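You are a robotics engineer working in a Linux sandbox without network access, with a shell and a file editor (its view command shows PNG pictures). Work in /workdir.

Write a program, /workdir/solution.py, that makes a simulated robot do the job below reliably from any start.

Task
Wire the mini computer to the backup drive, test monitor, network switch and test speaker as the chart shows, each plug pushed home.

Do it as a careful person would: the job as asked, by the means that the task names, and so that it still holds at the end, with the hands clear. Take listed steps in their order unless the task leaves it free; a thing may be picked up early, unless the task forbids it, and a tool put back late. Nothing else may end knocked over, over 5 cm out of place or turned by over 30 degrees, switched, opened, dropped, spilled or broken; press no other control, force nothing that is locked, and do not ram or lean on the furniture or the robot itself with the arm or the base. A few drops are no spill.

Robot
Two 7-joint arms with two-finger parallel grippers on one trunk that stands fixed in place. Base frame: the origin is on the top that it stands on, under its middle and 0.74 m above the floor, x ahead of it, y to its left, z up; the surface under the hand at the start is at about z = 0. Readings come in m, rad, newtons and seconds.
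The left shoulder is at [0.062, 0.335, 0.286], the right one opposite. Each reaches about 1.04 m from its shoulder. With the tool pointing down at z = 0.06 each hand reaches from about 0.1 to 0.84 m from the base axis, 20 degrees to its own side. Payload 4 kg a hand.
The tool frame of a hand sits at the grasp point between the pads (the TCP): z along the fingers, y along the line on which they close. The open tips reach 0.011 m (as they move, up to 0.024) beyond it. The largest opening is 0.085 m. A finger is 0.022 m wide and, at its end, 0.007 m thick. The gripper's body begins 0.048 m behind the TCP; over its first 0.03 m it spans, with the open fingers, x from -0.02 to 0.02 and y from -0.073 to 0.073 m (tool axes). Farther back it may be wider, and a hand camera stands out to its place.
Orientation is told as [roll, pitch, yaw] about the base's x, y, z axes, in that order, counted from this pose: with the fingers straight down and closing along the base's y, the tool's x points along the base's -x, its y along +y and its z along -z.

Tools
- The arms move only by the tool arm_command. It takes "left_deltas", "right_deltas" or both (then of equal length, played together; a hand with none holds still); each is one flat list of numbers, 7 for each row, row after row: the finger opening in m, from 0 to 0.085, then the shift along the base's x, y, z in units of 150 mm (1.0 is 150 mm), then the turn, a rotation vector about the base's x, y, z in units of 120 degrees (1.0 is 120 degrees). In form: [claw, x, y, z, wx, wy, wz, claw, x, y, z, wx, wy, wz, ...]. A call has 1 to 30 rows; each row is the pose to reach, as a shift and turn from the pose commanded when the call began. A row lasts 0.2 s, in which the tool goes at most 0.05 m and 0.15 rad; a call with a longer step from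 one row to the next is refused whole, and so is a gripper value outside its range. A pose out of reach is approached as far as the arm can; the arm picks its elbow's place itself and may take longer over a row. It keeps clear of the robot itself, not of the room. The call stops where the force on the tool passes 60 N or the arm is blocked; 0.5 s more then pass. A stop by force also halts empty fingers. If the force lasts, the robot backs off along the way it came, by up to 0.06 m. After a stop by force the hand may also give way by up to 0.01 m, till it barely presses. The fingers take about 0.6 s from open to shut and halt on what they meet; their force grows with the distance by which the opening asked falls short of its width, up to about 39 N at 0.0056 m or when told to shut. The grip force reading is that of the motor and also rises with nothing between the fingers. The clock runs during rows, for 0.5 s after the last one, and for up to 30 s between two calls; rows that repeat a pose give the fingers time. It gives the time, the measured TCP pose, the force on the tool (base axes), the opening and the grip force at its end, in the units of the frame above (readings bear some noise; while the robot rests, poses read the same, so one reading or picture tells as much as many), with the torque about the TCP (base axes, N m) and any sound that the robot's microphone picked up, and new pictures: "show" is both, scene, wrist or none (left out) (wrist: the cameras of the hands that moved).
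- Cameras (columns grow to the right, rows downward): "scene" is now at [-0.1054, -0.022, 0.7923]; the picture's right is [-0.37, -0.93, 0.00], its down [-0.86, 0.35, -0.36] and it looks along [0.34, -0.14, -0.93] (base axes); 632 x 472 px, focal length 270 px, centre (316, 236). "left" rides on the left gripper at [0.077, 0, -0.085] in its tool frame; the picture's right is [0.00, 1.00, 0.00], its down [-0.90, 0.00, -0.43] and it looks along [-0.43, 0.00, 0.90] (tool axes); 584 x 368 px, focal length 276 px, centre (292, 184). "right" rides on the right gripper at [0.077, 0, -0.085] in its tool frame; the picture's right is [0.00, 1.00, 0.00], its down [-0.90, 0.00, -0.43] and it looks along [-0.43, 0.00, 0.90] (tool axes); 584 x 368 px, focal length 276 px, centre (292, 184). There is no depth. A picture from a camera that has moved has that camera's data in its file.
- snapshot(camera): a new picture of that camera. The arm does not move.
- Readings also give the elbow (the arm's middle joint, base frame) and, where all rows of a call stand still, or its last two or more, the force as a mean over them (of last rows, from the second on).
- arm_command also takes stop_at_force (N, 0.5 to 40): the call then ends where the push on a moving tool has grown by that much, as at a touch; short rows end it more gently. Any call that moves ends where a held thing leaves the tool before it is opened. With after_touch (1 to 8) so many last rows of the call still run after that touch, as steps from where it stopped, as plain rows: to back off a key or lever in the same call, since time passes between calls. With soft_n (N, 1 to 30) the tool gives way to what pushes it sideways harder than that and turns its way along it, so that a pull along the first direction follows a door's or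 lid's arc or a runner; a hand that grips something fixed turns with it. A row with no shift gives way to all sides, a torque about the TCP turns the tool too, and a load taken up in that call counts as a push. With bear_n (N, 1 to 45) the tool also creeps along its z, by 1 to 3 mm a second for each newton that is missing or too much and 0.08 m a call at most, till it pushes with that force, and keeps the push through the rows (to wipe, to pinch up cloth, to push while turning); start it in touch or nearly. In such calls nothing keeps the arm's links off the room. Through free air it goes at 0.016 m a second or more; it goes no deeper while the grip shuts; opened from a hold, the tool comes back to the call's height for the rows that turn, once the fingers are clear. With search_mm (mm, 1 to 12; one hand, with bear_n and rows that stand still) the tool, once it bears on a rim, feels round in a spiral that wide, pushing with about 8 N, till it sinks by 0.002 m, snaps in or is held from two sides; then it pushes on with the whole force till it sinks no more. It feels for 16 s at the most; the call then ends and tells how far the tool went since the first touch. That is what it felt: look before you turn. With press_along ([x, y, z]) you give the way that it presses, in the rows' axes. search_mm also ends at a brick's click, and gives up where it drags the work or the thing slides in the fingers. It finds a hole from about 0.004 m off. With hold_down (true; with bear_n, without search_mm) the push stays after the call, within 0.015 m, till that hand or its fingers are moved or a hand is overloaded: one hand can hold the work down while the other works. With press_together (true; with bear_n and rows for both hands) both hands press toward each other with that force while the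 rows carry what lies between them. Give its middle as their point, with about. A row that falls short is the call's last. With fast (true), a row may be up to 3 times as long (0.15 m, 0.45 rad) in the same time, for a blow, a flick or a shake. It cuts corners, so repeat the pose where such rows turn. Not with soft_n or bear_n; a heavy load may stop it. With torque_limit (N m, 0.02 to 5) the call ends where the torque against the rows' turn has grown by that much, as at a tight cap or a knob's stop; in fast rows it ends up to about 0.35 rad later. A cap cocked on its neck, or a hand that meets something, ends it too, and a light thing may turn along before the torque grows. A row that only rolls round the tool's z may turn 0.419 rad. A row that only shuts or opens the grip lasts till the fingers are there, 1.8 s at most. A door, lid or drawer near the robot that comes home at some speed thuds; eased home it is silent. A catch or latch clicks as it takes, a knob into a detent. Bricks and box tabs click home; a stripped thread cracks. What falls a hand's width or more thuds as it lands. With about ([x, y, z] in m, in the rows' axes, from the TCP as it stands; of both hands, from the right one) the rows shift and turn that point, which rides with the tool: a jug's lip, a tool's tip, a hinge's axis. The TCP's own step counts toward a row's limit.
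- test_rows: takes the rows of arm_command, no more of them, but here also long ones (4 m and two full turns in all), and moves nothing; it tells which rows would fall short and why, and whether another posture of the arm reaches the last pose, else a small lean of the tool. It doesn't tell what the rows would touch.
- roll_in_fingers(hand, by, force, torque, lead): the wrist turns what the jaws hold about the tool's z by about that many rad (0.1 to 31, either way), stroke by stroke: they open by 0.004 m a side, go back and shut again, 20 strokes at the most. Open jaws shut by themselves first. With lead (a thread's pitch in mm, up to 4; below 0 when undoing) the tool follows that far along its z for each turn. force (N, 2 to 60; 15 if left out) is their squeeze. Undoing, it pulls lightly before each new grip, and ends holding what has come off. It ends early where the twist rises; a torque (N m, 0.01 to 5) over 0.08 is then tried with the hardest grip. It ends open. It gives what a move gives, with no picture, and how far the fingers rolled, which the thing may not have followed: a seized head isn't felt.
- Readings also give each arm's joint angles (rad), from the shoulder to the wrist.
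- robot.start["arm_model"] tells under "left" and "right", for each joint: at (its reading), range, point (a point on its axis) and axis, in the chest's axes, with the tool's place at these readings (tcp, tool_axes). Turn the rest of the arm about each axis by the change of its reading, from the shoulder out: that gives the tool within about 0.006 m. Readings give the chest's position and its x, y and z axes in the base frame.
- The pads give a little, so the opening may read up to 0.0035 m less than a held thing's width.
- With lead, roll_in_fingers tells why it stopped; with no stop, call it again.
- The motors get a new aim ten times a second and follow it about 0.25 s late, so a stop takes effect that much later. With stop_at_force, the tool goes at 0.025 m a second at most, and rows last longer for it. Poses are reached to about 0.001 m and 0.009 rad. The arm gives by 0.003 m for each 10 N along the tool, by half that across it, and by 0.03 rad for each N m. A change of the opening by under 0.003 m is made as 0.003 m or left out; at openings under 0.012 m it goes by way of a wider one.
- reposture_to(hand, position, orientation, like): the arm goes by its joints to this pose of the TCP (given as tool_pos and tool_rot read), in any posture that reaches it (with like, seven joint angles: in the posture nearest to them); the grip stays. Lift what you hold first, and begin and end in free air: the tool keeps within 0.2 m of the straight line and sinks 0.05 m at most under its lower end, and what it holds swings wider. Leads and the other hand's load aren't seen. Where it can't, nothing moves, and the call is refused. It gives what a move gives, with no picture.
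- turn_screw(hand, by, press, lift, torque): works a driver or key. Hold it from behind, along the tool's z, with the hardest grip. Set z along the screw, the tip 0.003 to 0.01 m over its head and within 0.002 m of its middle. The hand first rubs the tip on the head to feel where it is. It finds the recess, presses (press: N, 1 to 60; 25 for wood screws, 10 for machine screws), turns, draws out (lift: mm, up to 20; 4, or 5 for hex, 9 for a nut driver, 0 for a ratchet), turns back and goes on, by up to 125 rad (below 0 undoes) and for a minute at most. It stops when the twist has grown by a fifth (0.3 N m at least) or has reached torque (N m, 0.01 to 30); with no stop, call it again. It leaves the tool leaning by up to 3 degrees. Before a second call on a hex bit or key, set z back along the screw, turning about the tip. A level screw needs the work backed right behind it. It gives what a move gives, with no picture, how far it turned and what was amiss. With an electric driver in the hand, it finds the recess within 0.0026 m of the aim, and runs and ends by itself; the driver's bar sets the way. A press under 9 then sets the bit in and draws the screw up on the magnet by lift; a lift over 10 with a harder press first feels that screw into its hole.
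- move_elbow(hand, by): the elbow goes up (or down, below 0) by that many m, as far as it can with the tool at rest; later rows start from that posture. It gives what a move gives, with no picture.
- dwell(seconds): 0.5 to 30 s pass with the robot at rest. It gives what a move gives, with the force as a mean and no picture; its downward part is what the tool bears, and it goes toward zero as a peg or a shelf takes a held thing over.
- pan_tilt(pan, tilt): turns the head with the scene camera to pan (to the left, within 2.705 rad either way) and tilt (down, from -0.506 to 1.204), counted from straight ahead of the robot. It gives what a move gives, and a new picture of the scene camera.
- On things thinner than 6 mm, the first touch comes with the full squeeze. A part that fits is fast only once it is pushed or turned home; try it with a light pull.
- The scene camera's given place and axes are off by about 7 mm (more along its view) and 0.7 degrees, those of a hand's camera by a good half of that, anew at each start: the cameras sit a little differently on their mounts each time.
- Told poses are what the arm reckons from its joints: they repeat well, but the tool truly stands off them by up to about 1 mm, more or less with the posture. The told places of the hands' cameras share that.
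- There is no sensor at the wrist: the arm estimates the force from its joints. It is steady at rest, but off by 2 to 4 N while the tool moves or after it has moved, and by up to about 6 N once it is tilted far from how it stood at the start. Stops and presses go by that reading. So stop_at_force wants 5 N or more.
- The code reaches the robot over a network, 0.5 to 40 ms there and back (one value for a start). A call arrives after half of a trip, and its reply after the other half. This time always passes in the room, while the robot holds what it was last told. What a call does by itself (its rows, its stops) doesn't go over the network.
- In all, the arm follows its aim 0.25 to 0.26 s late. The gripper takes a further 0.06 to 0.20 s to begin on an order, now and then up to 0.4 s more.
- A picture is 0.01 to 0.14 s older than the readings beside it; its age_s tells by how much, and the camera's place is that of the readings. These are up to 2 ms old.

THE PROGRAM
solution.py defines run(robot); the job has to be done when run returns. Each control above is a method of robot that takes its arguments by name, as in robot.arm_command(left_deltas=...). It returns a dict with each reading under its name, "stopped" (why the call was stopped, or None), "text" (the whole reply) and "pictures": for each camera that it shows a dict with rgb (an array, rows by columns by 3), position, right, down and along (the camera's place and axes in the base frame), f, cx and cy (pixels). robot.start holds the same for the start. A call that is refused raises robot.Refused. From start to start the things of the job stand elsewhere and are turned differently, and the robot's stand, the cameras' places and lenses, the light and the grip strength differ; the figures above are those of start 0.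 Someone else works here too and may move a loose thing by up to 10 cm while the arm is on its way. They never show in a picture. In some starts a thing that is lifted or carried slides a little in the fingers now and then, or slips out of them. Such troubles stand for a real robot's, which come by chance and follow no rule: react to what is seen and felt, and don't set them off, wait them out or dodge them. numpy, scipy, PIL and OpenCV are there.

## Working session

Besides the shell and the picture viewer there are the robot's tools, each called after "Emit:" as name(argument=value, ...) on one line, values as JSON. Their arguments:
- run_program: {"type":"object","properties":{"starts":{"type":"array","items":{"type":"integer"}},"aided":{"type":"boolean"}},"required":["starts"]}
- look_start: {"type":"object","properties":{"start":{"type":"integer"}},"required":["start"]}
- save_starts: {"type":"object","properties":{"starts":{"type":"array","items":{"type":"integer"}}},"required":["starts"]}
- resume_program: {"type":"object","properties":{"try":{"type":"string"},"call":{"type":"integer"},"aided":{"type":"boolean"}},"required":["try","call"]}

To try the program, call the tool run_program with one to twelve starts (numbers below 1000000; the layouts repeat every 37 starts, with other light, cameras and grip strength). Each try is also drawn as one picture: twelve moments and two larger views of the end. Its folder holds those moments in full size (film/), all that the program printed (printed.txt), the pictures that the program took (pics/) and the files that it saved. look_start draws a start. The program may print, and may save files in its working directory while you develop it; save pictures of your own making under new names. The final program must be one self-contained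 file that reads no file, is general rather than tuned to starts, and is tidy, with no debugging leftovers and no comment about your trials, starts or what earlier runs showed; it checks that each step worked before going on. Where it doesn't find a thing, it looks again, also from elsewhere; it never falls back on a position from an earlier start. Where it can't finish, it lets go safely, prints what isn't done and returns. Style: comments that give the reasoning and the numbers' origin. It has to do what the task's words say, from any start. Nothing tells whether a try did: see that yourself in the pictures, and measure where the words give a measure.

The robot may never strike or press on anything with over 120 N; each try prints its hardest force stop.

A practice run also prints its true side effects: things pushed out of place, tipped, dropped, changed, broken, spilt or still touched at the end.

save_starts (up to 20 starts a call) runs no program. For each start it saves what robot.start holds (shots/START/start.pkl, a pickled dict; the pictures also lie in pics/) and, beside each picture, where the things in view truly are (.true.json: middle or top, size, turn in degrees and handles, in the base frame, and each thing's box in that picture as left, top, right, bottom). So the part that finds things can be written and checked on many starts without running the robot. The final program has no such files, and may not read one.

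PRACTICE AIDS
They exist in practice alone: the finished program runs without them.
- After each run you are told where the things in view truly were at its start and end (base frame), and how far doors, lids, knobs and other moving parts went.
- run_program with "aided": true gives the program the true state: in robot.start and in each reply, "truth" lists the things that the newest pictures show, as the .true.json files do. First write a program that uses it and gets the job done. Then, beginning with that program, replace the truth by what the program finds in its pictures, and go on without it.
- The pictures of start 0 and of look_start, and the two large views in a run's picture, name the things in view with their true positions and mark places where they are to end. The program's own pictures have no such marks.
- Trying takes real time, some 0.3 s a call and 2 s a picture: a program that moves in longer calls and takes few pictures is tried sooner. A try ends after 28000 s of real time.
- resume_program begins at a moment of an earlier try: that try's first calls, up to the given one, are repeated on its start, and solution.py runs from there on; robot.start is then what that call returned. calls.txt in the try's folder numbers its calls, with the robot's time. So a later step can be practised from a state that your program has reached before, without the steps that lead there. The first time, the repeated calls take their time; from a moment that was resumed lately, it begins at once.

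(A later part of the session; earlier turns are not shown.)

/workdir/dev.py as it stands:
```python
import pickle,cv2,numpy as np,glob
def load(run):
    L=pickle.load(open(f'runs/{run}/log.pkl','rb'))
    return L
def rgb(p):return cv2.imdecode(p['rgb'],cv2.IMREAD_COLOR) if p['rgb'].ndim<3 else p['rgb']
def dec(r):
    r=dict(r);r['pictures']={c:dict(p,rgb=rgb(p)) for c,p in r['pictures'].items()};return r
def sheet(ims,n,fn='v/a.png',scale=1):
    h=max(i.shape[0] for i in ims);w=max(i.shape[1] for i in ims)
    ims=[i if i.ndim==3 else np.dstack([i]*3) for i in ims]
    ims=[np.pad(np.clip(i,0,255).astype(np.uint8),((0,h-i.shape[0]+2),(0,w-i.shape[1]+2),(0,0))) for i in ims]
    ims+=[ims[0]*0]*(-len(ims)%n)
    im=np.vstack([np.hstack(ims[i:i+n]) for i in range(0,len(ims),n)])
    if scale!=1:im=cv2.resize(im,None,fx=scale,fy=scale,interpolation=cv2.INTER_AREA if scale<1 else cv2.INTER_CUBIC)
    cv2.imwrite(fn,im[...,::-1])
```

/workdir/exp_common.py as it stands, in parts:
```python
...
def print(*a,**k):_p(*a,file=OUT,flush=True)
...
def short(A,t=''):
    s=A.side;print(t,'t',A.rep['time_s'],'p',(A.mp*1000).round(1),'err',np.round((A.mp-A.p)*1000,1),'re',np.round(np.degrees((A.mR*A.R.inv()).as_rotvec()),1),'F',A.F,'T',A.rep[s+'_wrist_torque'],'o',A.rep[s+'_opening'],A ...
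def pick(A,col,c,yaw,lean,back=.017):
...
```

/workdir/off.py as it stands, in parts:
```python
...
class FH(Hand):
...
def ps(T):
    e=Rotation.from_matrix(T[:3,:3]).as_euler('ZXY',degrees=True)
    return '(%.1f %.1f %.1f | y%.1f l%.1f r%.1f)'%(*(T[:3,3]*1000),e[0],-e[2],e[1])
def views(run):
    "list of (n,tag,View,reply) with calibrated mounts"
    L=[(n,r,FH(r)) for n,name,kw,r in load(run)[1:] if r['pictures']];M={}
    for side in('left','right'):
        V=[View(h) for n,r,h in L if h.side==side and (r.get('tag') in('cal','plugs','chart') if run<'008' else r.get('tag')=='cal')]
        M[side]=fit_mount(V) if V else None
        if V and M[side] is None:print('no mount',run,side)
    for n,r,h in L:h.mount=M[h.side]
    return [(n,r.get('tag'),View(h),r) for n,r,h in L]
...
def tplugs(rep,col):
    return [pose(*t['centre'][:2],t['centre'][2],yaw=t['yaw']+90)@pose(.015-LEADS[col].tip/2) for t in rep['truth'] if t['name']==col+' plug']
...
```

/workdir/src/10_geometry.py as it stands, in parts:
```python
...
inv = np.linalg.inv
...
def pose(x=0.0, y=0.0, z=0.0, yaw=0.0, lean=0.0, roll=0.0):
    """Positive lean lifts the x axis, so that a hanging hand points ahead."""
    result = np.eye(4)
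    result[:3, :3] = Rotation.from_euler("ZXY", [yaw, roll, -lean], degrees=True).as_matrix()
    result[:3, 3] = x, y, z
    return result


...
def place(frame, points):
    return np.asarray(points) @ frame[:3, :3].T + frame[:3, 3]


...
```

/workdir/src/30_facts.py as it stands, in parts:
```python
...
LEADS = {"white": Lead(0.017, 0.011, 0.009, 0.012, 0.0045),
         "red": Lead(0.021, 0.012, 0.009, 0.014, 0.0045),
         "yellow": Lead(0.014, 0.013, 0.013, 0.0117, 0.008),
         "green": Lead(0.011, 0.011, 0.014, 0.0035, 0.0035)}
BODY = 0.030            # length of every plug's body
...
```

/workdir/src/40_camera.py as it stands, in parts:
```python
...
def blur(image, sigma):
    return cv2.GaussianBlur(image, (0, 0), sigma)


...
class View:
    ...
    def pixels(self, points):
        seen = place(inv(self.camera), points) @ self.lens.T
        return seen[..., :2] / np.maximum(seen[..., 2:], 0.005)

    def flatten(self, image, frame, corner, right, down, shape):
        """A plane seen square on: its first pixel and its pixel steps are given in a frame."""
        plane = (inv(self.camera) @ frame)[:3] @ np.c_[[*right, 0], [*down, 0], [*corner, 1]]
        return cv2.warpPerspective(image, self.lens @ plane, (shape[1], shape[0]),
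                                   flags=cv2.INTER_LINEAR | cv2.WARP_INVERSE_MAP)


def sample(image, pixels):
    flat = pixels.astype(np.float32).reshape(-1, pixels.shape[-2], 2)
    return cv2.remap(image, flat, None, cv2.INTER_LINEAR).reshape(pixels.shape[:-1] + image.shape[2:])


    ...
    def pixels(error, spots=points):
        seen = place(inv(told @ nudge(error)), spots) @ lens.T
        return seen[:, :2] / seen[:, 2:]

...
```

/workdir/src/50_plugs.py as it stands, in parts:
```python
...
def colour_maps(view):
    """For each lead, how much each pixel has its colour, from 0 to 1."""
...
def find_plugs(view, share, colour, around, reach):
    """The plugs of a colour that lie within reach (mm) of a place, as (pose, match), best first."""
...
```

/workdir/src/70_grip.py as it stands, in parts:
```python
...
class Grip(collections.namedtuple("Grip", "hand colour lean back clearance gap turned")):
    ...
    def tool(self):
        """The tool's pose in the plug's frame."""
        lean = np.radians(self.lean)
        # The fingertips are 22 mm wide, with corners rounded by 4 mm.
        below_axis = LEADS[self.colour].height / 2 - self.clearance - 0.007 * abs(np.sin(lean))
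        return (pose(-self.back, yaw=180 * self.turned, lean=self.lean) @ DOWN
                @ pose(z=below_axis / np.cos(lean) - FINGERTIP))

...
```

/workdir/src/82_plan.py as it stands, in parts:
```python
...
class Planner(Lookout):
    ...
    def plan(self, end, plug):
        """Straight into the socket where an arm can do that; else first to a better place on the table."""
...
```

```bash
cd /workdir; f(){ grep -v -E '^(SURVEY|HELD|CARR|GAP)' runs/012_start$1/out.txt | cut -c1-${2:-230}; }; f 3 | grep -m1 -B9 "SETBACK ('speaker" | sed 's/ey.*stopped/ stopped/'; f 14 330| grep -m1 -B7 "SETBACK ('computer" | grep -E 'PLAN|stop|reach'; f 14 | grep -m1 -B7 "SETBACK ('speaker"| grep -E 'PLAN|stop|reach'; echo; f 17 | grep "^PLAN ('speaker"; echo; f 14 330| grep -E 'PRESS.*NO';  f 19 330| grep -E '^(PRESS|PLAN)'; f 3 | grep "^PLAN ('computer', 'USB"|head -2
```

```text
#339 arm l t758 (334.1 -283.8 160.1 | y-0.1 l-14.8 r-14.8) F [ 0.8 -0.4 -0.5] o85.3 q [ 1.   0.9 -0.1  0.9 -0.3  1.2  2.3] ey0.05 
#340 arm l t759 (334.7 -283.6 157.6 | y-0.1 l-14.8 r-14.9) F [ 0.4  0.6 -1.4] o85.3 q [ 1.   0.9 -0.   0.9 -0.3  1.2  2.3] ey0.05 PIC
SCAN {'w': ['(265 56 y126)'], 'r': [], 'y': [], 'g': ['(346 -322 y14)']}
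PLAN ('speaker', 'IN') left (25, 0.015, 0.001, 0.007, False) (346 -322 y14) -> (399.3 -365.3 36.0 | y0.7 l-0.0 r0.0) 0
#341 arm l t762 (329.3 -153.0 270.1 | y0.1 l-14.8 r-15.1) F [ 1.4  0.  -0.6] o85.3 q [ 0.8  0.6 -0.1  1.2 -0.3  1.3  2.4] ey0.16 
#342 rep l t765 (321.2 -185.7 270.6 | y14.4 l25.0 r-0.2) F [0.8 2.1 1.7] o85.3 q [ 1.3  0.7 -0.   1.1  0.5  1.4  1.5] ey0.08 
#343 arm l t767 (321.3 -296.6 184.3 | y14.6 l24.9 r0.0) F [1.  1.  1.7] o24.8 q [ 1.4  1.  -0.   0.7  0.4  1.5  1.5] ey-0.02  left hand out of reach, approached as far as the arm can: row 4 (row 4: the arm would meet the other arm
#344 arm l t768 (322.2 -296.5 184.5 | y14.6 l24.9 r-0.1) F [0.4 2.4 1.4] o18.9 q [ 1.4  1.  -0.   0.7  0.4  1.5  1.5] ey-0.02 
#345 arm l t769 (322.2 -296.3 185.7 | y14.6 l24.9 r-0.1) F [0.7 2.4 1.3] o18.9 q [ 1.4  1.  -0.   0.7  0.4  1.5  1.5] ey-0.02  left hand out of reach, approached as far as the arm can: row 1 (row 1: the arm would meet the other ar
SETBACK ('speaker', 'IN') the left arm was stopped on its way
#238 arm l t511 (381.1 13.9 93.2 | y-0.1 l2.6 r0.0) F [-2.   0.2  5.4] o20.8 q [ 0.6  0.6 -0.2  1.8  0.3  0.7  2.1] ey0.20 PIC stopped in row 2 (left hand): the force on the tool changed by as much as was asked; the commanded pose now lies on the row's line, as far along as the tool got
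SETBACK ('computer', 'VIDEO') the left arm was stopped on its way
PLAN ('speaker', 'IN') left (20, 0.015, 0.001, 0.007, False) (316 -340 y2) -> (398.9 -358.4 36.0 | y0.6 l-0.0 r0.0) 0
#421 arm l t848 (295.3 -311.5 181.3 | y2.2 l20.0 r0.1) F [-0.6  0.1 -1.2] o24.8 q [1.4 1.  0.  0.8 0.3 1.4 1.7] ey-0.01  left hand out of reach, approached as far as the arm can: row 5 (row 5: the arm would meet the other arm; sho
SETBACK ('speaker', 'IN') the left arm was stopped on its way

PLAN ('speaker', 'IN') right (10, 0.015, 0.001, 0.007, False) (349 -495 y-15) -> (350.0 -479.8 5.5 | y35.0 l-0.0 r0.0) 0
PLAN ('speaker', 'IN') right (10, 0.015, 0.001, 0.007, False) (362 -484 y-13) -> (350.0 -480.1 5.5 | y35.0 l-0.0 r0.0) 0
PLAN ('speaker', 'IN') right (10, 0.015, 0.001, 0.007, False) (362 -491 y-16) -> (350.0 -479.7 5.5 | y35.0 l-0.0 r0.0) 0
PLAN ('speaker', 'IN') right (10, 0.015, 0.001, 0.007, False) (363 -482 y-10) -> (350.0 -479.9 5.5 | y35.0 l-0.0 r0.0) 0

PRESS [0.  0.7] NO peak 44 [ 9.4 -0.1  1.1] [-37.  -1.  -1.] -8.7:-1 -7.1:-1 -5.9:1 -4.8:2 -4.6:6 -4.5:8 -4.5:12 -4.4:15 -4.3:17 -4.3:19 -4.3:22 -4.3:25 -4.2:28 -4.2:31 -4.2:33 -4.1:36 -1.1:34 -1.0:37 -1.0:39 -0.6:42 -0.3:44 2.0:44 9.4:37
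PLAN ('computer', 'USB 2') left (5, 0.02, 0.001, 0.007, False) (309 -35 y2) -> (398.3 61.9 36.0 | y0.0 l-0.0 r0.0) 0
PRESS [0.  0.7] SNAP peak 26 [-0.3 -0.3  0.2] [-21.  -2.  -0.] -8.9:1 -7.9:1 -7.2:4 -6.2:6 -6.3:9 -5.9:13 -5.9:16 -4.4:16 -4.0:18 -3.7:21 -3.6:25 -3.6:26 -0.3:21
PLAN ('computer', 'VIDEO') left (5, 0.02, 0.001, 0.007, False) (301 15 y3) -> (398.7 22.0 36.0 | y0.1 l-0.0 r0.0) 0
PRESS [0.  0.7] SNAP peak 18 [ 0.9 -0.3  0.2] [-17.   1.   1.] -8.6:-2 -7.4:2 -6.8:4 -6.2:6 -5.7:9 -5.2:12 -5.2:15 -3.7:16 -3.7:18 -1.9:18 0.9:17
PLAN ('monitor', 'VIDEO') left (-10, 0.02, 0.001, 0.007, False) (287 329 y14) -> (398.4 334.6 36.0 | y-0.1 l-0.0 r0.0) 0
PRESS [0.  0.7] SNAP peak 17 [ 0.9  0.1 -0.1] [-14.  -0.  -2.] -8.3:-0 -7.5:3 -6.5:6 -5.8:8 -5.5:10 -4.3:10 -3.9:13 -3.4:14 -2.8:17 0.9:14
PLAN ('computer', 'LAN') left (5, 0.02, 0.001, 0.007, False) (265 2 y7) -> (398.2 -88.0 36.0 | y-0.1 l-0.0 r0.0) 0
PRESS [0.  0.7] SNAP peak 40 [ 1.7  0.3 -1. ] [-40.   0.   3.] -12.8:0 -11.1:1 -9.6:2 -8.6:4 -7.7:5 -6.0:5 -5.5:7 -5.1:11 -5.0:12 -4.6:15 -4.6:18 -4.5:20 -4.5:22 -4.4:25 -4.1:26 -4.1:29 -3.9:31 -0.0:30 0.1:34 0.1:36 0.2:39 1.7:40
PLAN ('switch', '3') left (5, 0.02, 0.001, 0.007, False) (261 -202 y-41) -> (397.0 -232.8 36.0 | y2.2 l-0.0 r0.0) 0
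PRESS [0.  0.7] SNAP peak 10 [1.5 2.  0.2] [-10.   2.   1.] -13.0:-1 -10.7:-1 -9.1:-1 -8.4:1 -7.3:3 -5.6:2 -4.9:4 -4.4:5 -4.0:6 -2.7:8 -2.6:10 -1.1:8 1.5:10
PLAN ('computer', 'OUT') left (5, 0.015, 0.0052, 0.0035, False) (340 75 y52) -> (398.2 -17.0 36.0 | y0.0 l-0.0 r0.0) 0
PRESS [0.  0.7] NO peak 48 [3.9 1.6 3.9] [ 0. -0.  2.] -13.4:2 -11.9:0 -11.7:4 -9.4:4 -9.4:5 -9.1:8 -8.6:10 -8.6:12 -8.3:14 -7.4:15 -7.3:17 -7.3:21 -7.4:24 -7.2:26 -7.3:30 -7.2:33 -7.1:35 -7.0:37 -6.6:38 -4.3:39 3.9:30 4.0:34 4.0:37 3.9:37 4.1:41 4.1:43 4.1:45 4.1:46 4.0:46 4.1:46 4.1:48 3.9:-0
PLAN ('computer', 'OUT') left (5, 0.02, 0.001, 0.007, False) (355 -21 y-3) -> (398.5 -18.9 36.0 | y-0.0 l-0.0 r0.0) 0
PLAN ('computer', 'OUT') left (-5, 0.02, 0.001, 0.007, False) (323 -19 y179) -> (398.4 -18.5 36.0 | y-0.0 l-0.0 r0.0) 0
PLAN ('computer', 'OUT') left (5, 0.02, 0.001, 0.007, False) (351 -22 y-3) -> (398.5 -18.7 36.0 | y-0.0 l-0.0 r0.0) 0
PLAN ('speaker', 'IN') left (20, 0.02, 0.001, 0.007, False) (350 -334 y7) -> (396.3 -354.1 36.0 | y3.6 l-0.0 r0.0) 0
PRESS [0.  0.7] SNAP peak 11 [ 1.5  0.3 -0.2] [-9.  0. -1.] -13.7:0 -11.5:-1 -10.7:1 -8.9:2 -6.4:2 -5.3:3 -4.6:5 -4.0:7 -3.6:8 -3.1:9 -2.5:11 1.5:9
PLAN ('computer', 'USB 2') right (5, 0.025, 0.0052, 0.007, False) (283 32 y-54) -> (398.5 59.2 36.0 | y0.3 l-0.0 r0.0) 0
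PLAN ('computer', 'USB 2') right (5, 0.025, 0.0052, 0.007, False) (284 32 y-55) -> (400.0 58.9 36.0 | y0.1 l-0.0 r0.0) 0
```

```bash
cd /workdir
grep -A7 -B2 -E 'PRESS.*NO' runs/012_start19/out.txt | cut -c1-330 | sed 's/ q \[.*ey/ /'; grep -h "^PLAN ('speaker" runs/012_start1/out.txt runs/012_start11/out.txt; python3 - <<'E'
from off import *
ims=[]
def pics(run):return [(n,r.get('tag'),r) for n,name,kw,r in load(run)[1:] if r['pictures']]
def im(r):return rgb(list(r['pictures'].values())[0])
for run,col,k in (('012_start14','red',0),('012_start19','yellow',0),('012_start19','green',0),('012_start1','green',0)):
    P=pics(run);I=[i for i,(n,t,r) in enumerate(P) if t=='grip' and r['colour']==col][k]
    ims+=[im(P[j][2])[90:300,190:400] for j in (I-1,I,I+1)]
sheet(ims,6,scale=1.1)
E
```

```text
#338 arm l t738 (387.8 -16.9 65.8 | y-0.0 l-0.1 r0.3) F [-47.6   4.2   0.3] o0.0 0.17 
#339 arm l t740 (387.8 -16.7 66.0 | y-0.0 l-0.5 r0.3) F [0.9 0.5 1.8] o0.0 0.18  stopped in row 1 (left hand): the arm was blocked (hand on something outside); the commanded pose is now the measured one
PRESS [0.  0.7] NO peak 48 [3.9 1.6 3.9] [ 0. -0.  2.] -13.4:2 -11.9:0 -11.7:4 -9.4:4 -9.4:5 -9.1:8 -8.6:10 -8.6:12 -8.3:14 -7.4:15 -7.3:17 -7.3:21 -7.4:24 -7.2:26 -7.3:30 -7.2:33 -7.1:35 -7.0:37 -6.6:38 -4.3:39 3.9:30 4.0:34 4.0:37 3.9:37 4.1:41 4.1:43 4.1:45 4.1:46 4.0:46 4.1:46 4.1:48 3.9:-0
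#340 arm l t740 (387.8 -16.7 65.8 | y-0.0 l-0.2 r0.3) F [1.  0.5 1. ] o0.0 0.18  stopped in row 1 (left hand): the held thing left the tool; the commanded pose is now the measured one
#341 arm l t742 (375.9 -17.1 66.1 | y-0.0 l-0.1 r0.2) F [ 2.  -0.4  0.3] o0.0 0.17 
#342 arm l t743 (375.9 -17.1 66.1 | y-0.0 l-0.1 r0.2) F [ 2.1 -0.5  0.3] o18.9 0.17 
#343 arm l t744 (376.2 -17.3 116.3 | y-0.0 l-0.1 r0.2) F [0.7 0.  0.4] o18.9 0.20 
SETBACK ('computer', 'OUT') the plug did not go home
#344 arm l t746 (358.7 32.8 270.3 | y-0.0 l-0.1 r0.2) F [0.5 0.4 0.7] o18.9 0.27 
#345 rep l t748 (329.2 44.2 270.3 | y0.1 l20.1 r-0.1) F [ 3.   2.  -0.3] o18.9 0.29 
PLAN ('speaker', 'IN') left (20, 0.02, 0.001, 0.007, False) (331 -321 y9) -> (399.3 -380.2 36.0 | y0.2 l-0.0 r-15.0) 0
PLAN ('speaker', 'IN') right (0, 0.024, 0.001, 0.007, False) (279 -518 y-3) -> (300.0 -533.9 5.5 | y35.0 l-0.0 r0.0) 0
PLAN ('speaker', 'IN') right (20, 0.02, 0.001, 0.007, False) (319 -462 y32) -> (349.3 -513.7 36.0 | y-0.2 l0.0 r15.0) 0
```

View /workdir/v/a.png

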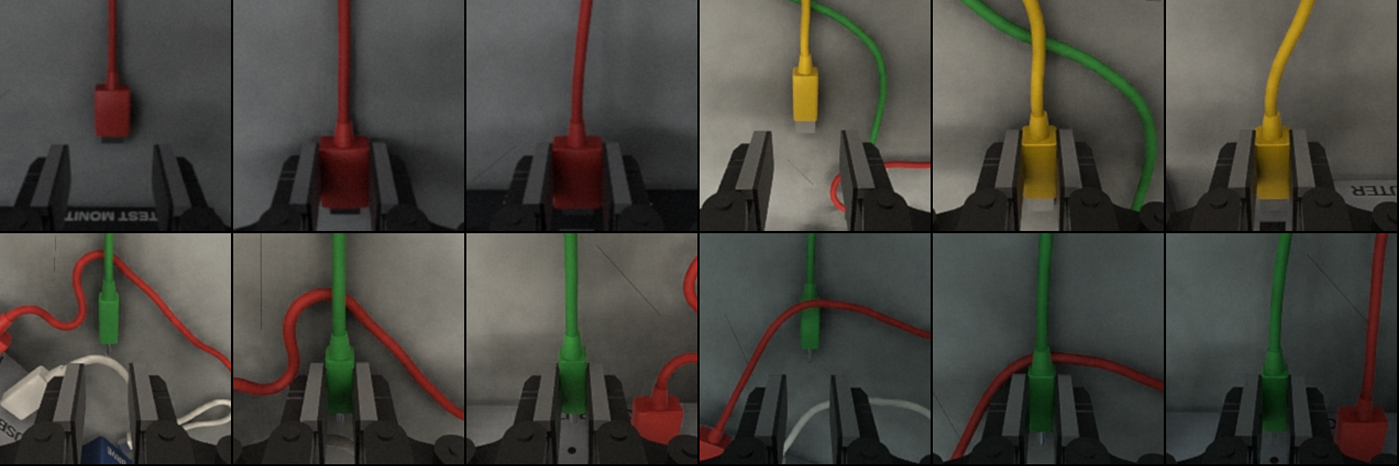

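```bash
cd /workdir; sed -i "s/for side in('left','right'):/for side in('left','right'):/" off.py; cat > t9.py <<'E'
from off import *
import sys
rows={c:[] for c in LEADS}
for run in sys.argv[1:]:
    for n,t,v,r in views(run):
        if t in('carried',):
            c=r['colour'];l=LEADS[c];f=v.tool@r['held']
            im=v.flatten(v.rgb,f,(-.042,-.012,l.height/2),(.0002,0,0),(0,.0002,0),(121,290))
            im=np.clip(im*200/np.percentile(im,98),0,255).astype(np.uint8).copy()
            for s in(60,210):im[:15,s]=im[-15:,s]=(255,0,255)
            cv2.putText(im,run[9:]+'#%d'%n,(0,12),0,.45,(255,255,255),1)
            rows[c].append(im)
sheet([i for c in LEADS for i in rows[c][:10]],5)
E
python3 t9.py 012_start14 012_start19 012_start1 012_start3 012_start17
```

```text
(no output)
```

View /workdir/v/a.png

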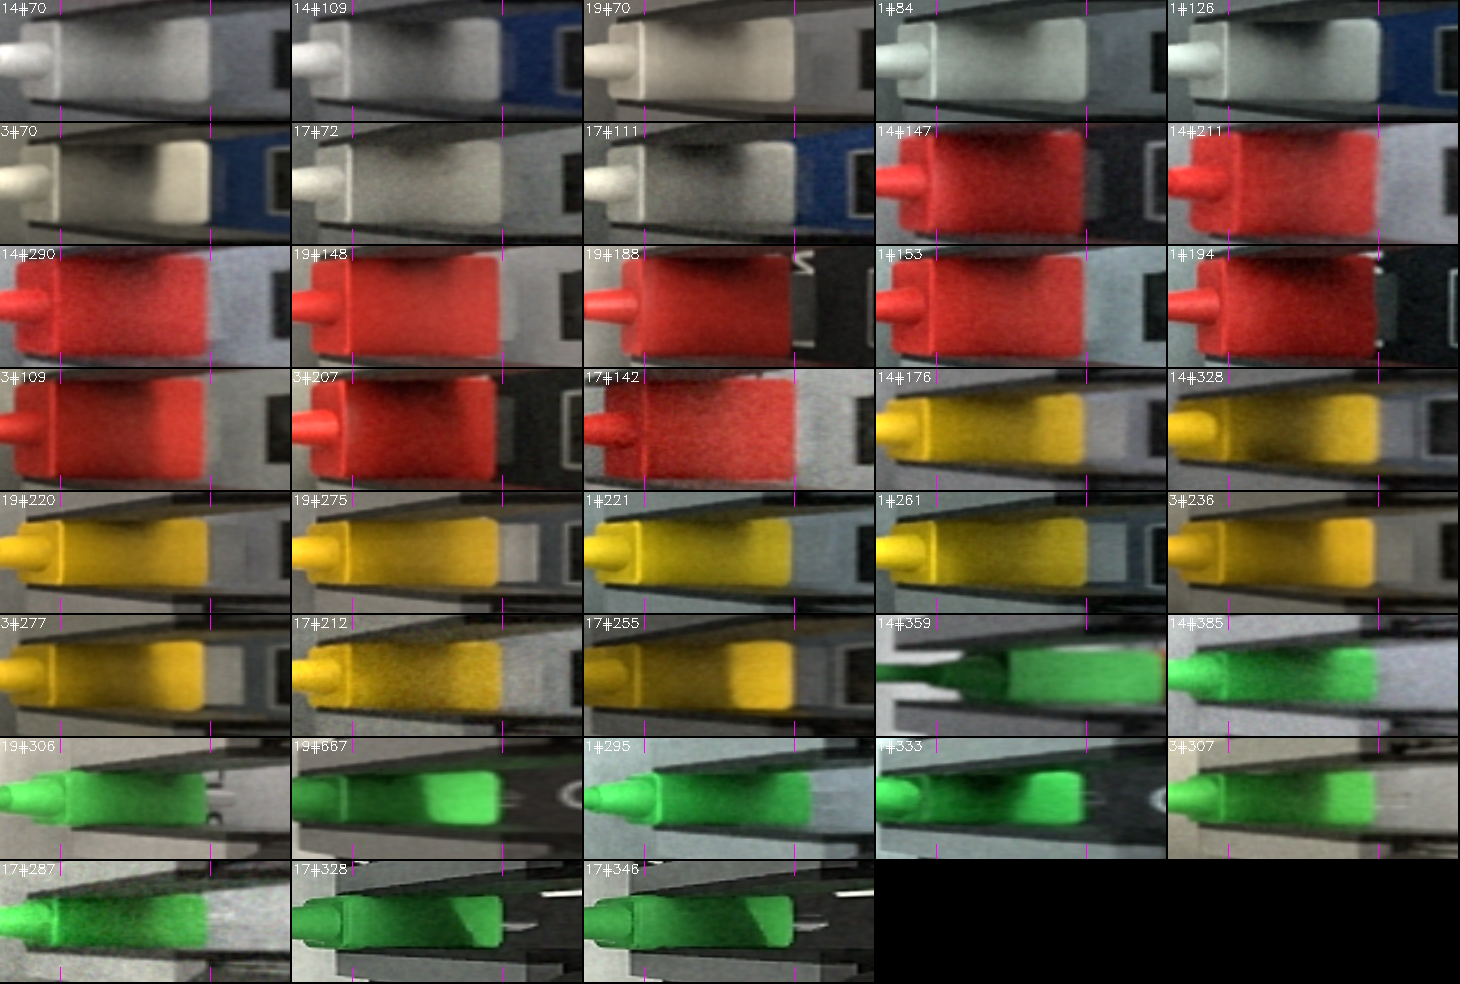

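```bash
cd /workdir; cat > t10.py <<'E'
from off import *
import sys,re
for run in sys.argv[1:]:
    L=load(run);N={n:(kw,r) for n,name,kw,r in L}
    txt=open(f'runs/{run}/out.txt').read().split('\n');last=0;plan=''
    for l in txt:
        if l.startswith('#'):last=int(l.split()[0][1:])
        if l.startswith('PLAN'):plan=re.sub(r"[',()]",'',l[5:l.index('False' if 'False' in l else 'True')])
        if l.startswith('PRESS'):
            k=len(re.findall(r'-?[\d.]+:-?\d+',l));n0=last-k
            c=[r for n,name,kw,r in L if n<=n0 and r.get('tag')=='carried'][-1]
            side=list(c['pictures'])[0];tip=LEADS[c['colour']].tip
            H=[FH(dict(N[n][1],pictures={}),side) for n in range(n0,last+1)]
            T=[np.array(h.reply[side+'_wrist_torque']) for h in H]
            out=[]
            for h,t in zip(H,T):
                P=H[0].at@c['held'];f=h.force-H[0].force;m=t-T[0]+np.cross(h.at[:3,3]-place(h.at@c['held'],[tip/2,0,0]),f)
                e=Rotation.from_matrix((inv(P)@h.at@c['held'])[:3,:3]).as_euler('ZXY',degrees=True)
                out.append(np.r_[f@P[:3,:3],m@P[:3,:3],e])
            out=np.array(out);i=out[:,0].argmin()
            if -out[i,0]>30:i=np.argmax(-out[:,0]>28)
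            o=out[max(i-2,0):i+1].mean(0)
            print(run[9:],plan[:38].ljust(38),'peak%3.0f'%-out[:,0].min(),'F %3.0f %2.0f %2.0f M %5.2f %5.2f %5.2f  yaw%4.1f roll%4.1f pitch%4.1f'%tuple(o))
E
python3 t10.py 012_start{1,3,11,14,17,19} | sort -k2,3 -s
```

```text
1 computer LAN left 5 0.02 0.001 0.007   peak 11 F -11  1  1 M -0.05 -0.10 -0.14  yaw-0.4 roll 0.2 pitch 0.6
3 computer LAN left 5 0.02 0.001 0.007   peak 14 F -13 -0  1 M  0.22 -0.05 -0.10  yaw-0.5 roll-0.2 pitch 0.7
11 computer LAN left 5 0.02 0.001 0.007   peak 20 F -19  1  0 M -0.02 -0.17  0.10  yaw-0.5 roll 0.1 pitch 1.5
14 computer LAN left 5 0.02 0.001 0.007   peak 16 F -14  1  2 M  0.27  0.06  0.03  yaw-0.3 roll 0.3 pitch 1.0
17 computer LAN left 5 0.02 0.001 0.007   peak 15 F -13  2  2 M  0.00  0.31 -0.01  yaw-0.2 roll 0.2 pitch 1.0
19 computer LAN left 5 0.02 0.001 0.007   peak 40 F -26  1  2 M -0.27 -0.18  0.18  yaw-0.7 roll 0.2 pitch 1.8
1 computer OUT left 5 0.015 0.0052 0.003 peak 10 F  -7 -0  0 M  0.00 -0.01  0.06  yaw-0.0 roll 0.1 pitch 0.3
3 computer OUT left 5 0.02 0.001 0.007   peak  8 F  -7  1  1 M -0.04  0.18  0.06  yaw-0.1 roll 0.0 pitch 0.5
11 computer OUT left 5 0.025 0.001 0.007  peak 13 F -11  1  2 M  0.19 -0.13  0.06  yaw-0.3 roll 0.2 pitch 0.7
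14 computer OUT left 5 0.02 0.001 0.007   peak 15 F -12  1  1 M -0.09 -0.18 -0.05  yaw 0.1 roll 0.2 pitch 0.8
17 computer OUT left 5 0.02 0.001 0.007   peak 10 F -10  1  1 M  0.02 -0.13  0.04  yaw-0.2 roll 0.2 pitch 0.6
19 computer OUT left 5 0.015 0.0052 0.003 peak 48 F -27  0  2 M -0.23 -0.23 -0.12  yaw-0.8 roll 0.4 pitch 1.6
1 computer USB 2 left 5 0.02 0.001 0.007 peak 28 F -25 -0  3 M  0.26 -0.32  0.22  yaw-0.5 roll 0.6 pitch 1.8
11 computer USB 2 left 5 0.02 0.001 0.007 peak 23 F -20  1  1 M  0.05 -0.04 -0.09  yaw-0.8 roll 0.3 pitch 1.5
14 computer USB 2 left 5 0.02 0.001 0.007 peak 16 F -15 -0  1 M -0.04 -0.04  0.05  yaw-0.4 roll 0.2 pitch 1.0
17 computer USB 2 left 5 0.02 0.001 0.007 peak 15 F -13  0  2 M  0.16 -0.16  0.03  yaw-0.3 roll 0.3 pitch 0.8
19 computer USB 2 left 5 0.02 0.001 0.007 peak 26 F -24 -1  2 M -0.05 -0.20  0.08  yaw-0.7 roll 0.4 pitch 1.9
1 computer VIDEO left 5 0.02 0.001 0.007 peak 21 F -19  0  1 M -0.13 -0.01  0.02  yaw-0.5 roll 0.3 pitch 1.3
3 computer VIDEO left 5 0.02 0.001 0.007 peak 19 F -17 -0  1 M  0.20 -0.21  0.13  yaw-0.2 roll 0.3 pitch 1.1
11 computer VIDEO left 5 0.02 0.001 0.007 peak 24 F -22  1  1 M  0.12 -0.17  0.11  yaw-0.7 roll 0.2 pitch 1.4
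14 computer VIDEO left 5 0.02 0.0052 0.00 peak 44 F -25  1  2 M -0.05  0.43 -0.18  yaw-1.0 roll 0.4 pitch 1.9
14 computer VIDEO left 5 0.02 0.001 0.007 peak 12 F -10 -0  1 M -0.01  0.04  0.11  yaw-0.2 roll 0.3 pitch 0.9
17 computer VIDEO left 5 0.025 0.001 0.00 peak 18 F -16  2  2 M -0.11  0.21  0.00  yaw-0.5 roll 0.3 pitch 1.2
19 computer VIDEO left 5 0.02 0.001 0.007 peak 18 F -17 -0  2 M  0.27 -0.31  0.15  yaw-0.3 roll 0.3 pitch 1.0
1 drive USB left 5 0.02 0.001 0.007      peak 13 F -10 -1  1 M -0.12  0.23  0.10  yaw-0.3 roll 0.2 pitch 0.9
3 drive USB left 5 0.02 0.001 0.007      peak 13 F -11 -1  0 M  0.11  0.18  0.03  yaw-0.1 roll-0.1 pitch 0.9
11 drive USB left 5 0.02 0.001 0.007      peak 12 F -11  0  1 M  0.07  0.10 -0.02  yaw-0.4 roll 0.2 pitch 0.7
14 drive USB left 5 0.02 0.001 0.007      peak 12 F -10 -1  2 M  0.19 -0.16  0.09  yaw-0.1 roll 0.2 pitch 0.5
17 drive USB left 5 0.02 0.001 0.007      peak 25 F -21 -2  2 M -0.07 -0.31 -0.08  yaw-0.6 roll 0.2 pitch 1.4
1 monitor VIDEO left -5 0.02 0.001 0.007 peak 13 F -12  2  2 M -0.30  0.04 -0.08  yaw 0.1 roll-0.1 pitch 0.8
3 monitor VIDEO left 0 0.02 0.001 0.007  peak 19 F -16  1  1 M -0.21 -0.06 -0.01  yaw-0.0 roll-0.1 pitch 0.9
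11 monitor VIDEO right 15 0.02 0.001 0.00 peak 17 F -15 -1  1 M -0.40  0.21 -0.31  yaw 0.3 roll-0.3 pitch 1.2
14 monitor VIDEO left 0 0.02 0.0052 0.007 peak 19 F -18  1  2 M  0.14 -0.17 -0.02  yaw 0.1 roll-0.2 pitch 1.5
17 monitor VIDEO left 0 0.02 0.001 0.007  peak 19 F -16 -1  2 M  0.31  0.07 -0.00  yaw 0.0 roll 0.4 pitch 1.4
19 monitor VIDEO left -10 0.02 0.001 0.00 peak 17 F -15 -0  1 M  0.12  0.30  0.11  yaw 0.1 roll-0.2 pitch 1.2
1 speaker IN left 20 0.02 0.001 0.007    peak 19 F -18  2  2 M -0.01  0.09 -0.08  yaw-0.4 roll 0.1 pitch 1.5
11 speaker IN right 20 0.02 0.001 0.007   peak  9 F  -6  0  0 M -0.35 -0.12 -0.13  yaw-0.2 roll-0.0 pitch 0.3
19 speaker IN left 20 0.02 0.001 0.007    peak 11 F  -9  1  1 M -0.00 -0.04  0.10  yaw-0.1 roll 0.2 pitch 0.9
1 switch 3 left 5 0.02 0.001 0.007       peak 12 F -11  2  1 M -0.39 -0.14 -0.01  yaw-0.6 roll 0.3 pitch 0.6
3 switch 3 left 5 0.02 0.001 0.007       peak 13 F -12  2  1 M -0.26 -0.17  0.08  yaw-0.5 roll-0.3 pitch 0.7
11 switch 3 right -10 0.02 0.001 0.007    peak 14 F -13  1  2 M -0.06  0.08 -0.11  yaw 0.0 roll 0.0 pitch 1.1
14 switch 3 left 10 0.02 0.001 0.007      peak 12 F -12  1  1 M  0.11  0.00  0.02  yaw-0.3 roll 0.2 pitch 1.0
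17 switch 3 left 15 0.02 0.001 0.007      peak 14 F -13  2 -0 M  0.12  0.15 -0.01  yaw-0.2 roll 0.5 pitch 1.1
19 switch 3 left 5 0.02 0.001 0.007       peak 10 F  -8  2  2 M -0.31  0.37  0.04  yaw-0.1 roll 0.1 pitch 0.8
```

```bash
cd /workdir; cat >> src/50_plugs.py <<'E'
def fit_held(view, colour, held):
    """How far a plug between the fingers lies ahead of its supposed pose, its tilt, and the match.

    Its top is bounded by a glint along the rear edge and by a change of colour at the front.
    """
    lead = LEADS[colour]
    slope = np.gradient(np.log(blur(view.rgb, 0.7) + 10), axis=0)
    change, glint = np.linalg.norm(slope, axis=2), -np.gradient(slope.mean(2), axis=0)
    shifts, tilts = np.meshgrid(np.arange(-0.008, 0.008, 0.0002), np.radians(np.arange(-10, 10, 0.25)))

    def along_edge(image, end):
        x = shifts - BODY / 2 + end * np.cos(tilts) - lead.height / 2 * np.sin(tilts)
        z = end * np.sin(tilts) + lead.height / 2 * np.cos(tilts)
        points = np.stack(np.broadcast_arrays(x[..., None], np.linspace(-0.3, 0.3, 7) * lead.width, z[..., None]), -1)
        return np.clip(sample(image, view.pixels(place(view.tool @ held, points))).mean(-1), 0, None)

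    match = np.sqrt(along_edge(change, BODY / 2) * along_edge(glint, -BODY / 2))
    return shifts.flat[match.argmax()], np.degrees(tilts.flat[match.argmax()]), match.max()


E
cat > t11.py <<'E'
from off import *
import sys
R={c:[] for c in LEADS}
for run in sys.argv[1:]:
    g=None
    for n,t,v,r in views(run):
        if t in('grip','carried'):
            x,p,m=fit_held(v,r['colour'],r['held'])
            if t=='grip':g=(x*1000,p,m*100)
            else:R[r['colour']].append('%s#%d l%.0f [%.1f %.1f %.0f|%.1f %.1f %.0f]'%(run[9:],n,np.degrees(np.arcsin(-r['held'][2,0])),*g,x*1000,p,m*100))
for c in R:print(c,'  '.join(R[c]))
E
python3 t11.py 012_start{1,3,11,14,17,19}
```

```text
white 1#84 l-5 [2.0 7.8 7|-0.2 1.8 16]  1#126 l-5 [0.2 2.2 17|-0.0 1.8 21]  3#70 l-5 [-0.4 1.0 20|-0.4 1.0 27]  11#76 l-5 [2.4 8.5 7|0.2 1.0 8]  11#118 l-5 [1.8 8.5 9|-0.4 1.2 16]  14#70 l-5 [-0.2 0.5 6|-0.2 0.5 12]  14#109 l-5 [-0.8 0.8 6|-0.8 1.0 15]  17#72 l-5 [-0.4 1.5 10|-0.4 1.5 14]  17#111 l-5 [-0.0 1.0 21|-0.0 1.0 23]  19#70 l-5 [-0.2 1.5 12|-0.2 1.5 17]
red 1#153 l-5 [-1.0 -1.0 14|-0.8 1.0 14]  1#194 l5 [2.2 9.8 14|-0.8 -0.8 10]  3#109 l-5 [-1.6 -0.8 18|-1.6 -0.8 16]  3#207 l-0 [0.8 7.8 21|-1.4 1.0 13]  11#145 l-5 [-1.0 -0.8 20|-0.6 0.5 14]  11#189 l-15 [-0.4 2.0 23|-0.4 2.0 29]  14#147 l0 [1.4 6.8 18|1.8 9.8 10]  14#211 l-5 [1.8 -10.0 15|0.2 -5.0 13]  14#290 l-5 [-1.0 0.0 12|-1.0 0.0 12]  17#142 l-5 [-0.0 -0.5 18|-0.0 -0.5 16]  17#183 l-0 [-0.2 0.8 14|0.2 0.5 15]  19#148 l-5 [-1.0 -0.2 19|-1.0 -0.2 16]  19#188 l10 [-0.6 -1.8 11|-0.8 -2.8 7]
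yellow 1#221 l-5 [-0.8 1.8 19|-1.2 0.5 17]  1#261 l-5 [0.2 1.8 22|-0.2 0.5 18]  3#236 l-5 [-1.4 -1.0 23|-1.0 0.2 16]  3#277 l-5 [-1.8 -1.0 15|-1.8 -1.0 17]  11#220 l-5 [-0.6 -0.8 14|-0.6 -0.8 13]  11#265 l20 [-0.2 -5.5 13|-0.2 -5.5 11]  11#285 l10 [-0.6 -2.2 16|-0.6 -2.2 17]  14#176 l-5 [-1.4 -1.2 16|-1.6 1.5 15]  14#328 l-10 [-0.2 1.0 11|-0.2 1.0 14]  17#212 l-5 [-0.6 0.8 18|-1.0 -0.5 14]  17#255 l-15 [2.8 9.8 23|-0.6 1.8 24]  19#220 l-5 [-0.6 -2.0 22|-0.2 -0.8 19]  19#275 l-5 [-1.0 0.0 19|-1.4 -1.2 18]
green 1#295 l-5 [3.0 1.0 15|3.0 1.0 15]  1#333 l-20 [-1.8 0.0 11|-1.2 1.2 15]  3#307 l-5 [-1.4 -0.5 13|-1.2 0.2 11]  11#316 l-5 [-0.6 -1.2 10|-0.6 -1.2 8]  11#358 l-0 [-0.8 0.0 23|-0.4 1.2 20]  11#380 l-20 [-0.8 0.8 17|-0.8 0.8 27]  14#359 l-10 [7.8 -1.2 7|-0.2 -10.0 3]  14#385 l-5 [-0.6 -1.0 8|-0.8 0.0 9]  17#287 l-5 [-0.8 0.5 17|-0.8 0.5 16]  17#328 l-10 [-0.6 1.0 19|-0.6 1.0 20]  17#346 l-10 [-0.8 0.8 19|-0.8 1.2 20]  17#364 l-10 [-1.0 -0.2 20|-0.6 1.0 21]  17#382 l-10 [-1.0 0.8 19|-1.0 4.0 23]  19#306 l-5 [-0.0 -6.2 11|0.2 -5.5 10]  19#667 l-20 [-1.4 0.2 21|-0.8 1.5 28]
```

```bash
cd /workdir; python3 - <<'E'
p='src/50_plugs.py';s=open(p).read()
a=s.index('def fit_held')
s=s[:a]+'''def fit_held(view, colour, held):
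    """How far a plug between the fingers lies ahead of its supposed pose, its tilt, and the match.

    Three edges show: the body's upper front and lower rear edges as changes of
    colour, the latter only beside the cable, and the upper rear edge as a glint.
    """
    lead = LEADS[colour]
    slope = np.gradient(np.log(blur(view.rgb, 0.7) + 10), axis=0)
    change, glint = np.linalg.norm(slope, axis=2), -np.gradient(slope.mean(2), axis=0)
    shifts, tilts = np.meshgrid(np.arange(-0.008, 0.008, 0.0002), np.radians(np.arange(-10, 10, 0.25)))

    def along_edge(image, end, side, across):
        x = shifts - BODY / 2 + (end * BODY * np.cos(tilts) - side * lead.height * np.sin(tilts)) / 2
        z = (end * BODY * np.sin(tilts) + side * lead.height * np.cos(tilts)) / 2
        points = np.stack(np.broadcast_arrays(x[..., None], np.multiply(across, lead.width), z[..., None]), -1)
        return np.clip(sample(image, view.pixels(place(view.tool @ held, points))).mean(-1), 0, None)

    middle = np.linspace(-0.3, 0.3, 7)
    match = np.cbrt(along_edge(change, 1, 1, middle) * along_edge(glint, -1, 1, middle)
                    * along_edge(change, -1, -1, [-0.42, -0.38, -0.34, 0.34, 0.38, 0.42]))
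    best = np.argmax(match * np.exp(-(tilts / 0.3) ** 2))
    return shifts.flat[best], np.degrees(tilts.flat[best]), match.flat[best]


'''
open(p,'w').write(s)
E
python3 t11.py 012_start{1,3,11,14,17,19} | sed -E 's/ l-?[0-9]+ //g'
```

```text
white 1#84[-0.0 1.0 10|-0.0 1.0 17]  1#126[0.2 2.0 21|0.2 2.2 17]  3#70[-0.4 1.0 27|-0.0 2.0 17]  11#76[0.2 1.0 9|0.2 1.0 12]  11#118[-0.4 0.8 13|-0.2 1.8 18]  14#70[-0.2 0.5 11|-0.2 0.5 12]  14#109[-0.6 0.8 10|-0.4 1.5 16]  17#72[-0.2 0.5 14|-0.2 0.5 13]  17#111[-0.0 1.0 23|-0.0 1.0 24]  19#70[-0.0 0.8 18|-0.0 1.0 18]
red 1#153[-0.6 0.2 15|-0.6 0.2 15]  1#194[-0.2 0.2 16|-0.0 2.5 13]  3#109[-1.2 0.5 16|-1.0 1.0 14]  3#207[-1.2 0.2 19|-1.0 1.2 16]  11#145[-0.4 -0.5 17|-0.4 -0.5 13]  11#189[-0.4 2.0 21|0.2 3.2 29]  14#147[-0.2 0.8 17|-0.2 0.8 14]  14#211[1.8 -10.0 17|0.6 -4.0 14]  14#290[-0.8 -0.2 13|-0.6 -0.2 12]  17#142[0.2 0.0 18|0.4 0.5 15]  17#183[-0.0 1.5 15|0.4 1.2 17]  19#148[-0.8 0.2 17|-0.4 1.5 14]  19#188[-0.4 -0.8 14|-0.4 -1.0 10]
yellow 1#221[-0.6 1.0 21|-0.6 1.0 16]  1#261[0.2 1.8 23|0.2 1.8 17]  3#236[-1.2 -0.5 19|-0.6 1.5 14]  3#277[-1.4 0.2 15|-1.0 1.2 14]  11#220[-0.2 0.5 16|-0.0 1.0 11]  11#265[-0.0 -4.2 14|0.2 -2.8 13]  11#285[-0.2 -0.5 17|-0.2 -0.5 17]  14#176[-0.6 -0.2 15|-1.0 3.2 12]  14#328[0.2 1.8 11|0.4 1.5 13]  17#212[-0.6 0.8 22|-0.4 1.5 14]  17#255[-0.4 1.8 19|-0.4 1.8 20]  19#220[-0.4 -1.5 21|-0.0 -0.2 17]  19#275[-0.6 1.2 21|-0.6 1.2 14]
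green 1#295[3.2 0.0 14|3.4 0.5 11]  1#333[-1.6 0.5 10|0.4 -3.0 14]  3#307[-1.0 -0.2 9|-0.6 2.0 10]  11#316[-0.8 -1.8 10|-0.4 -0.8 11]  11#358[-0.4 1.2 19|-0.2 2.0 21]  11#380[1.0 4.5 14|-0.2 1.8 23]  14#359[2.4 -5.0 8|1.6 -0.5 3]  14#385[-0.6 -1.0 8|-0.2 0.8 8]  17#287[-0.8 0.5 12|-0.6 1.0 12]  17#328[-0.4 0.2 16|-0.0 1.2 23]  17#346[-0.6 0.2 17|-0.4 2.0 22]  17#364[-0.6 1.0 17|-0.6 1.0 21]  17#382[-0.8 0.0 16|-1.0 4.0 23]  19#306[0.2 -5.8 11|0.4 -4.8 9]  19#667[-1.2 0.5 14|-0.6 1.8 20]
```

```bash
cd /workdir; python3 - <<'E'
from off import *
V=views('012_start3')
txt=open('runs/012_start3/out.txt').read().split('\n')
k=[i for i,l in enumerate(txt) if l.startswith("SETBACK ('computer")]
ims=[]
for i in k[:1]+k[2:3]:
    n=int([l for l in txt[:i] if l.startswith('#') and 'PIC' in l][-1].split()[0][1:])
    j=[q for q,x in enumerate(V) if x[0]==n][0]
    for n,t,v,r in V[j-1:j+1]:
        sh=colour_maps(v)['white'];ims+=[v.rgb,sh*255]
        print(n,t,[(ps(f),round(float(m),2)) for f,m in find_plugs(v,sh,'white',pose(.277,.04),20)],[ps(p) for p in tplugs(r,'white')])
sheet(ims[:4],2)
E
```

```text
131 scan [('(283.3 31.9 5.5 | y-54.3 l-0.0 r0.0)', 0.75)] ['(283.2 31.5 6.0 | y-54.0 l-0.0 r0.0)', '(397.5 178.3 36.0 | y-4.0 l-0.0 r0.0)']
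136 None [('(265.9 55.5 5.5 | y126.9 l-0.0 r0.0)', 0.74)] ['(283.2 31.5 6.0 | y-54.0 l-0.0 r0.0)', '(397.5 178.3 36.0 | y-4.0 l-0.0 r0.0)']
160 scan [('(284.7 31.7 5.5 | y-55.0 l-0.0 r0.0)', 0.76)] ['(283.2 31.5 6.0 | y-54.0 l-0.0 r0.0)', '(397.5 178.3 36.0 | y-4.0 l-0.0 r0.0)']
164 None [('(266.0 55.8 5.5 | y126.7 l-0.0 r0.0)', 0.73)] ['(283.2 31.5 6.0 | y-54.0 l-0.0 r0.0)', '(397.5 178.3 36.0 | y-4.0 l-0.0 r0.0)']
```

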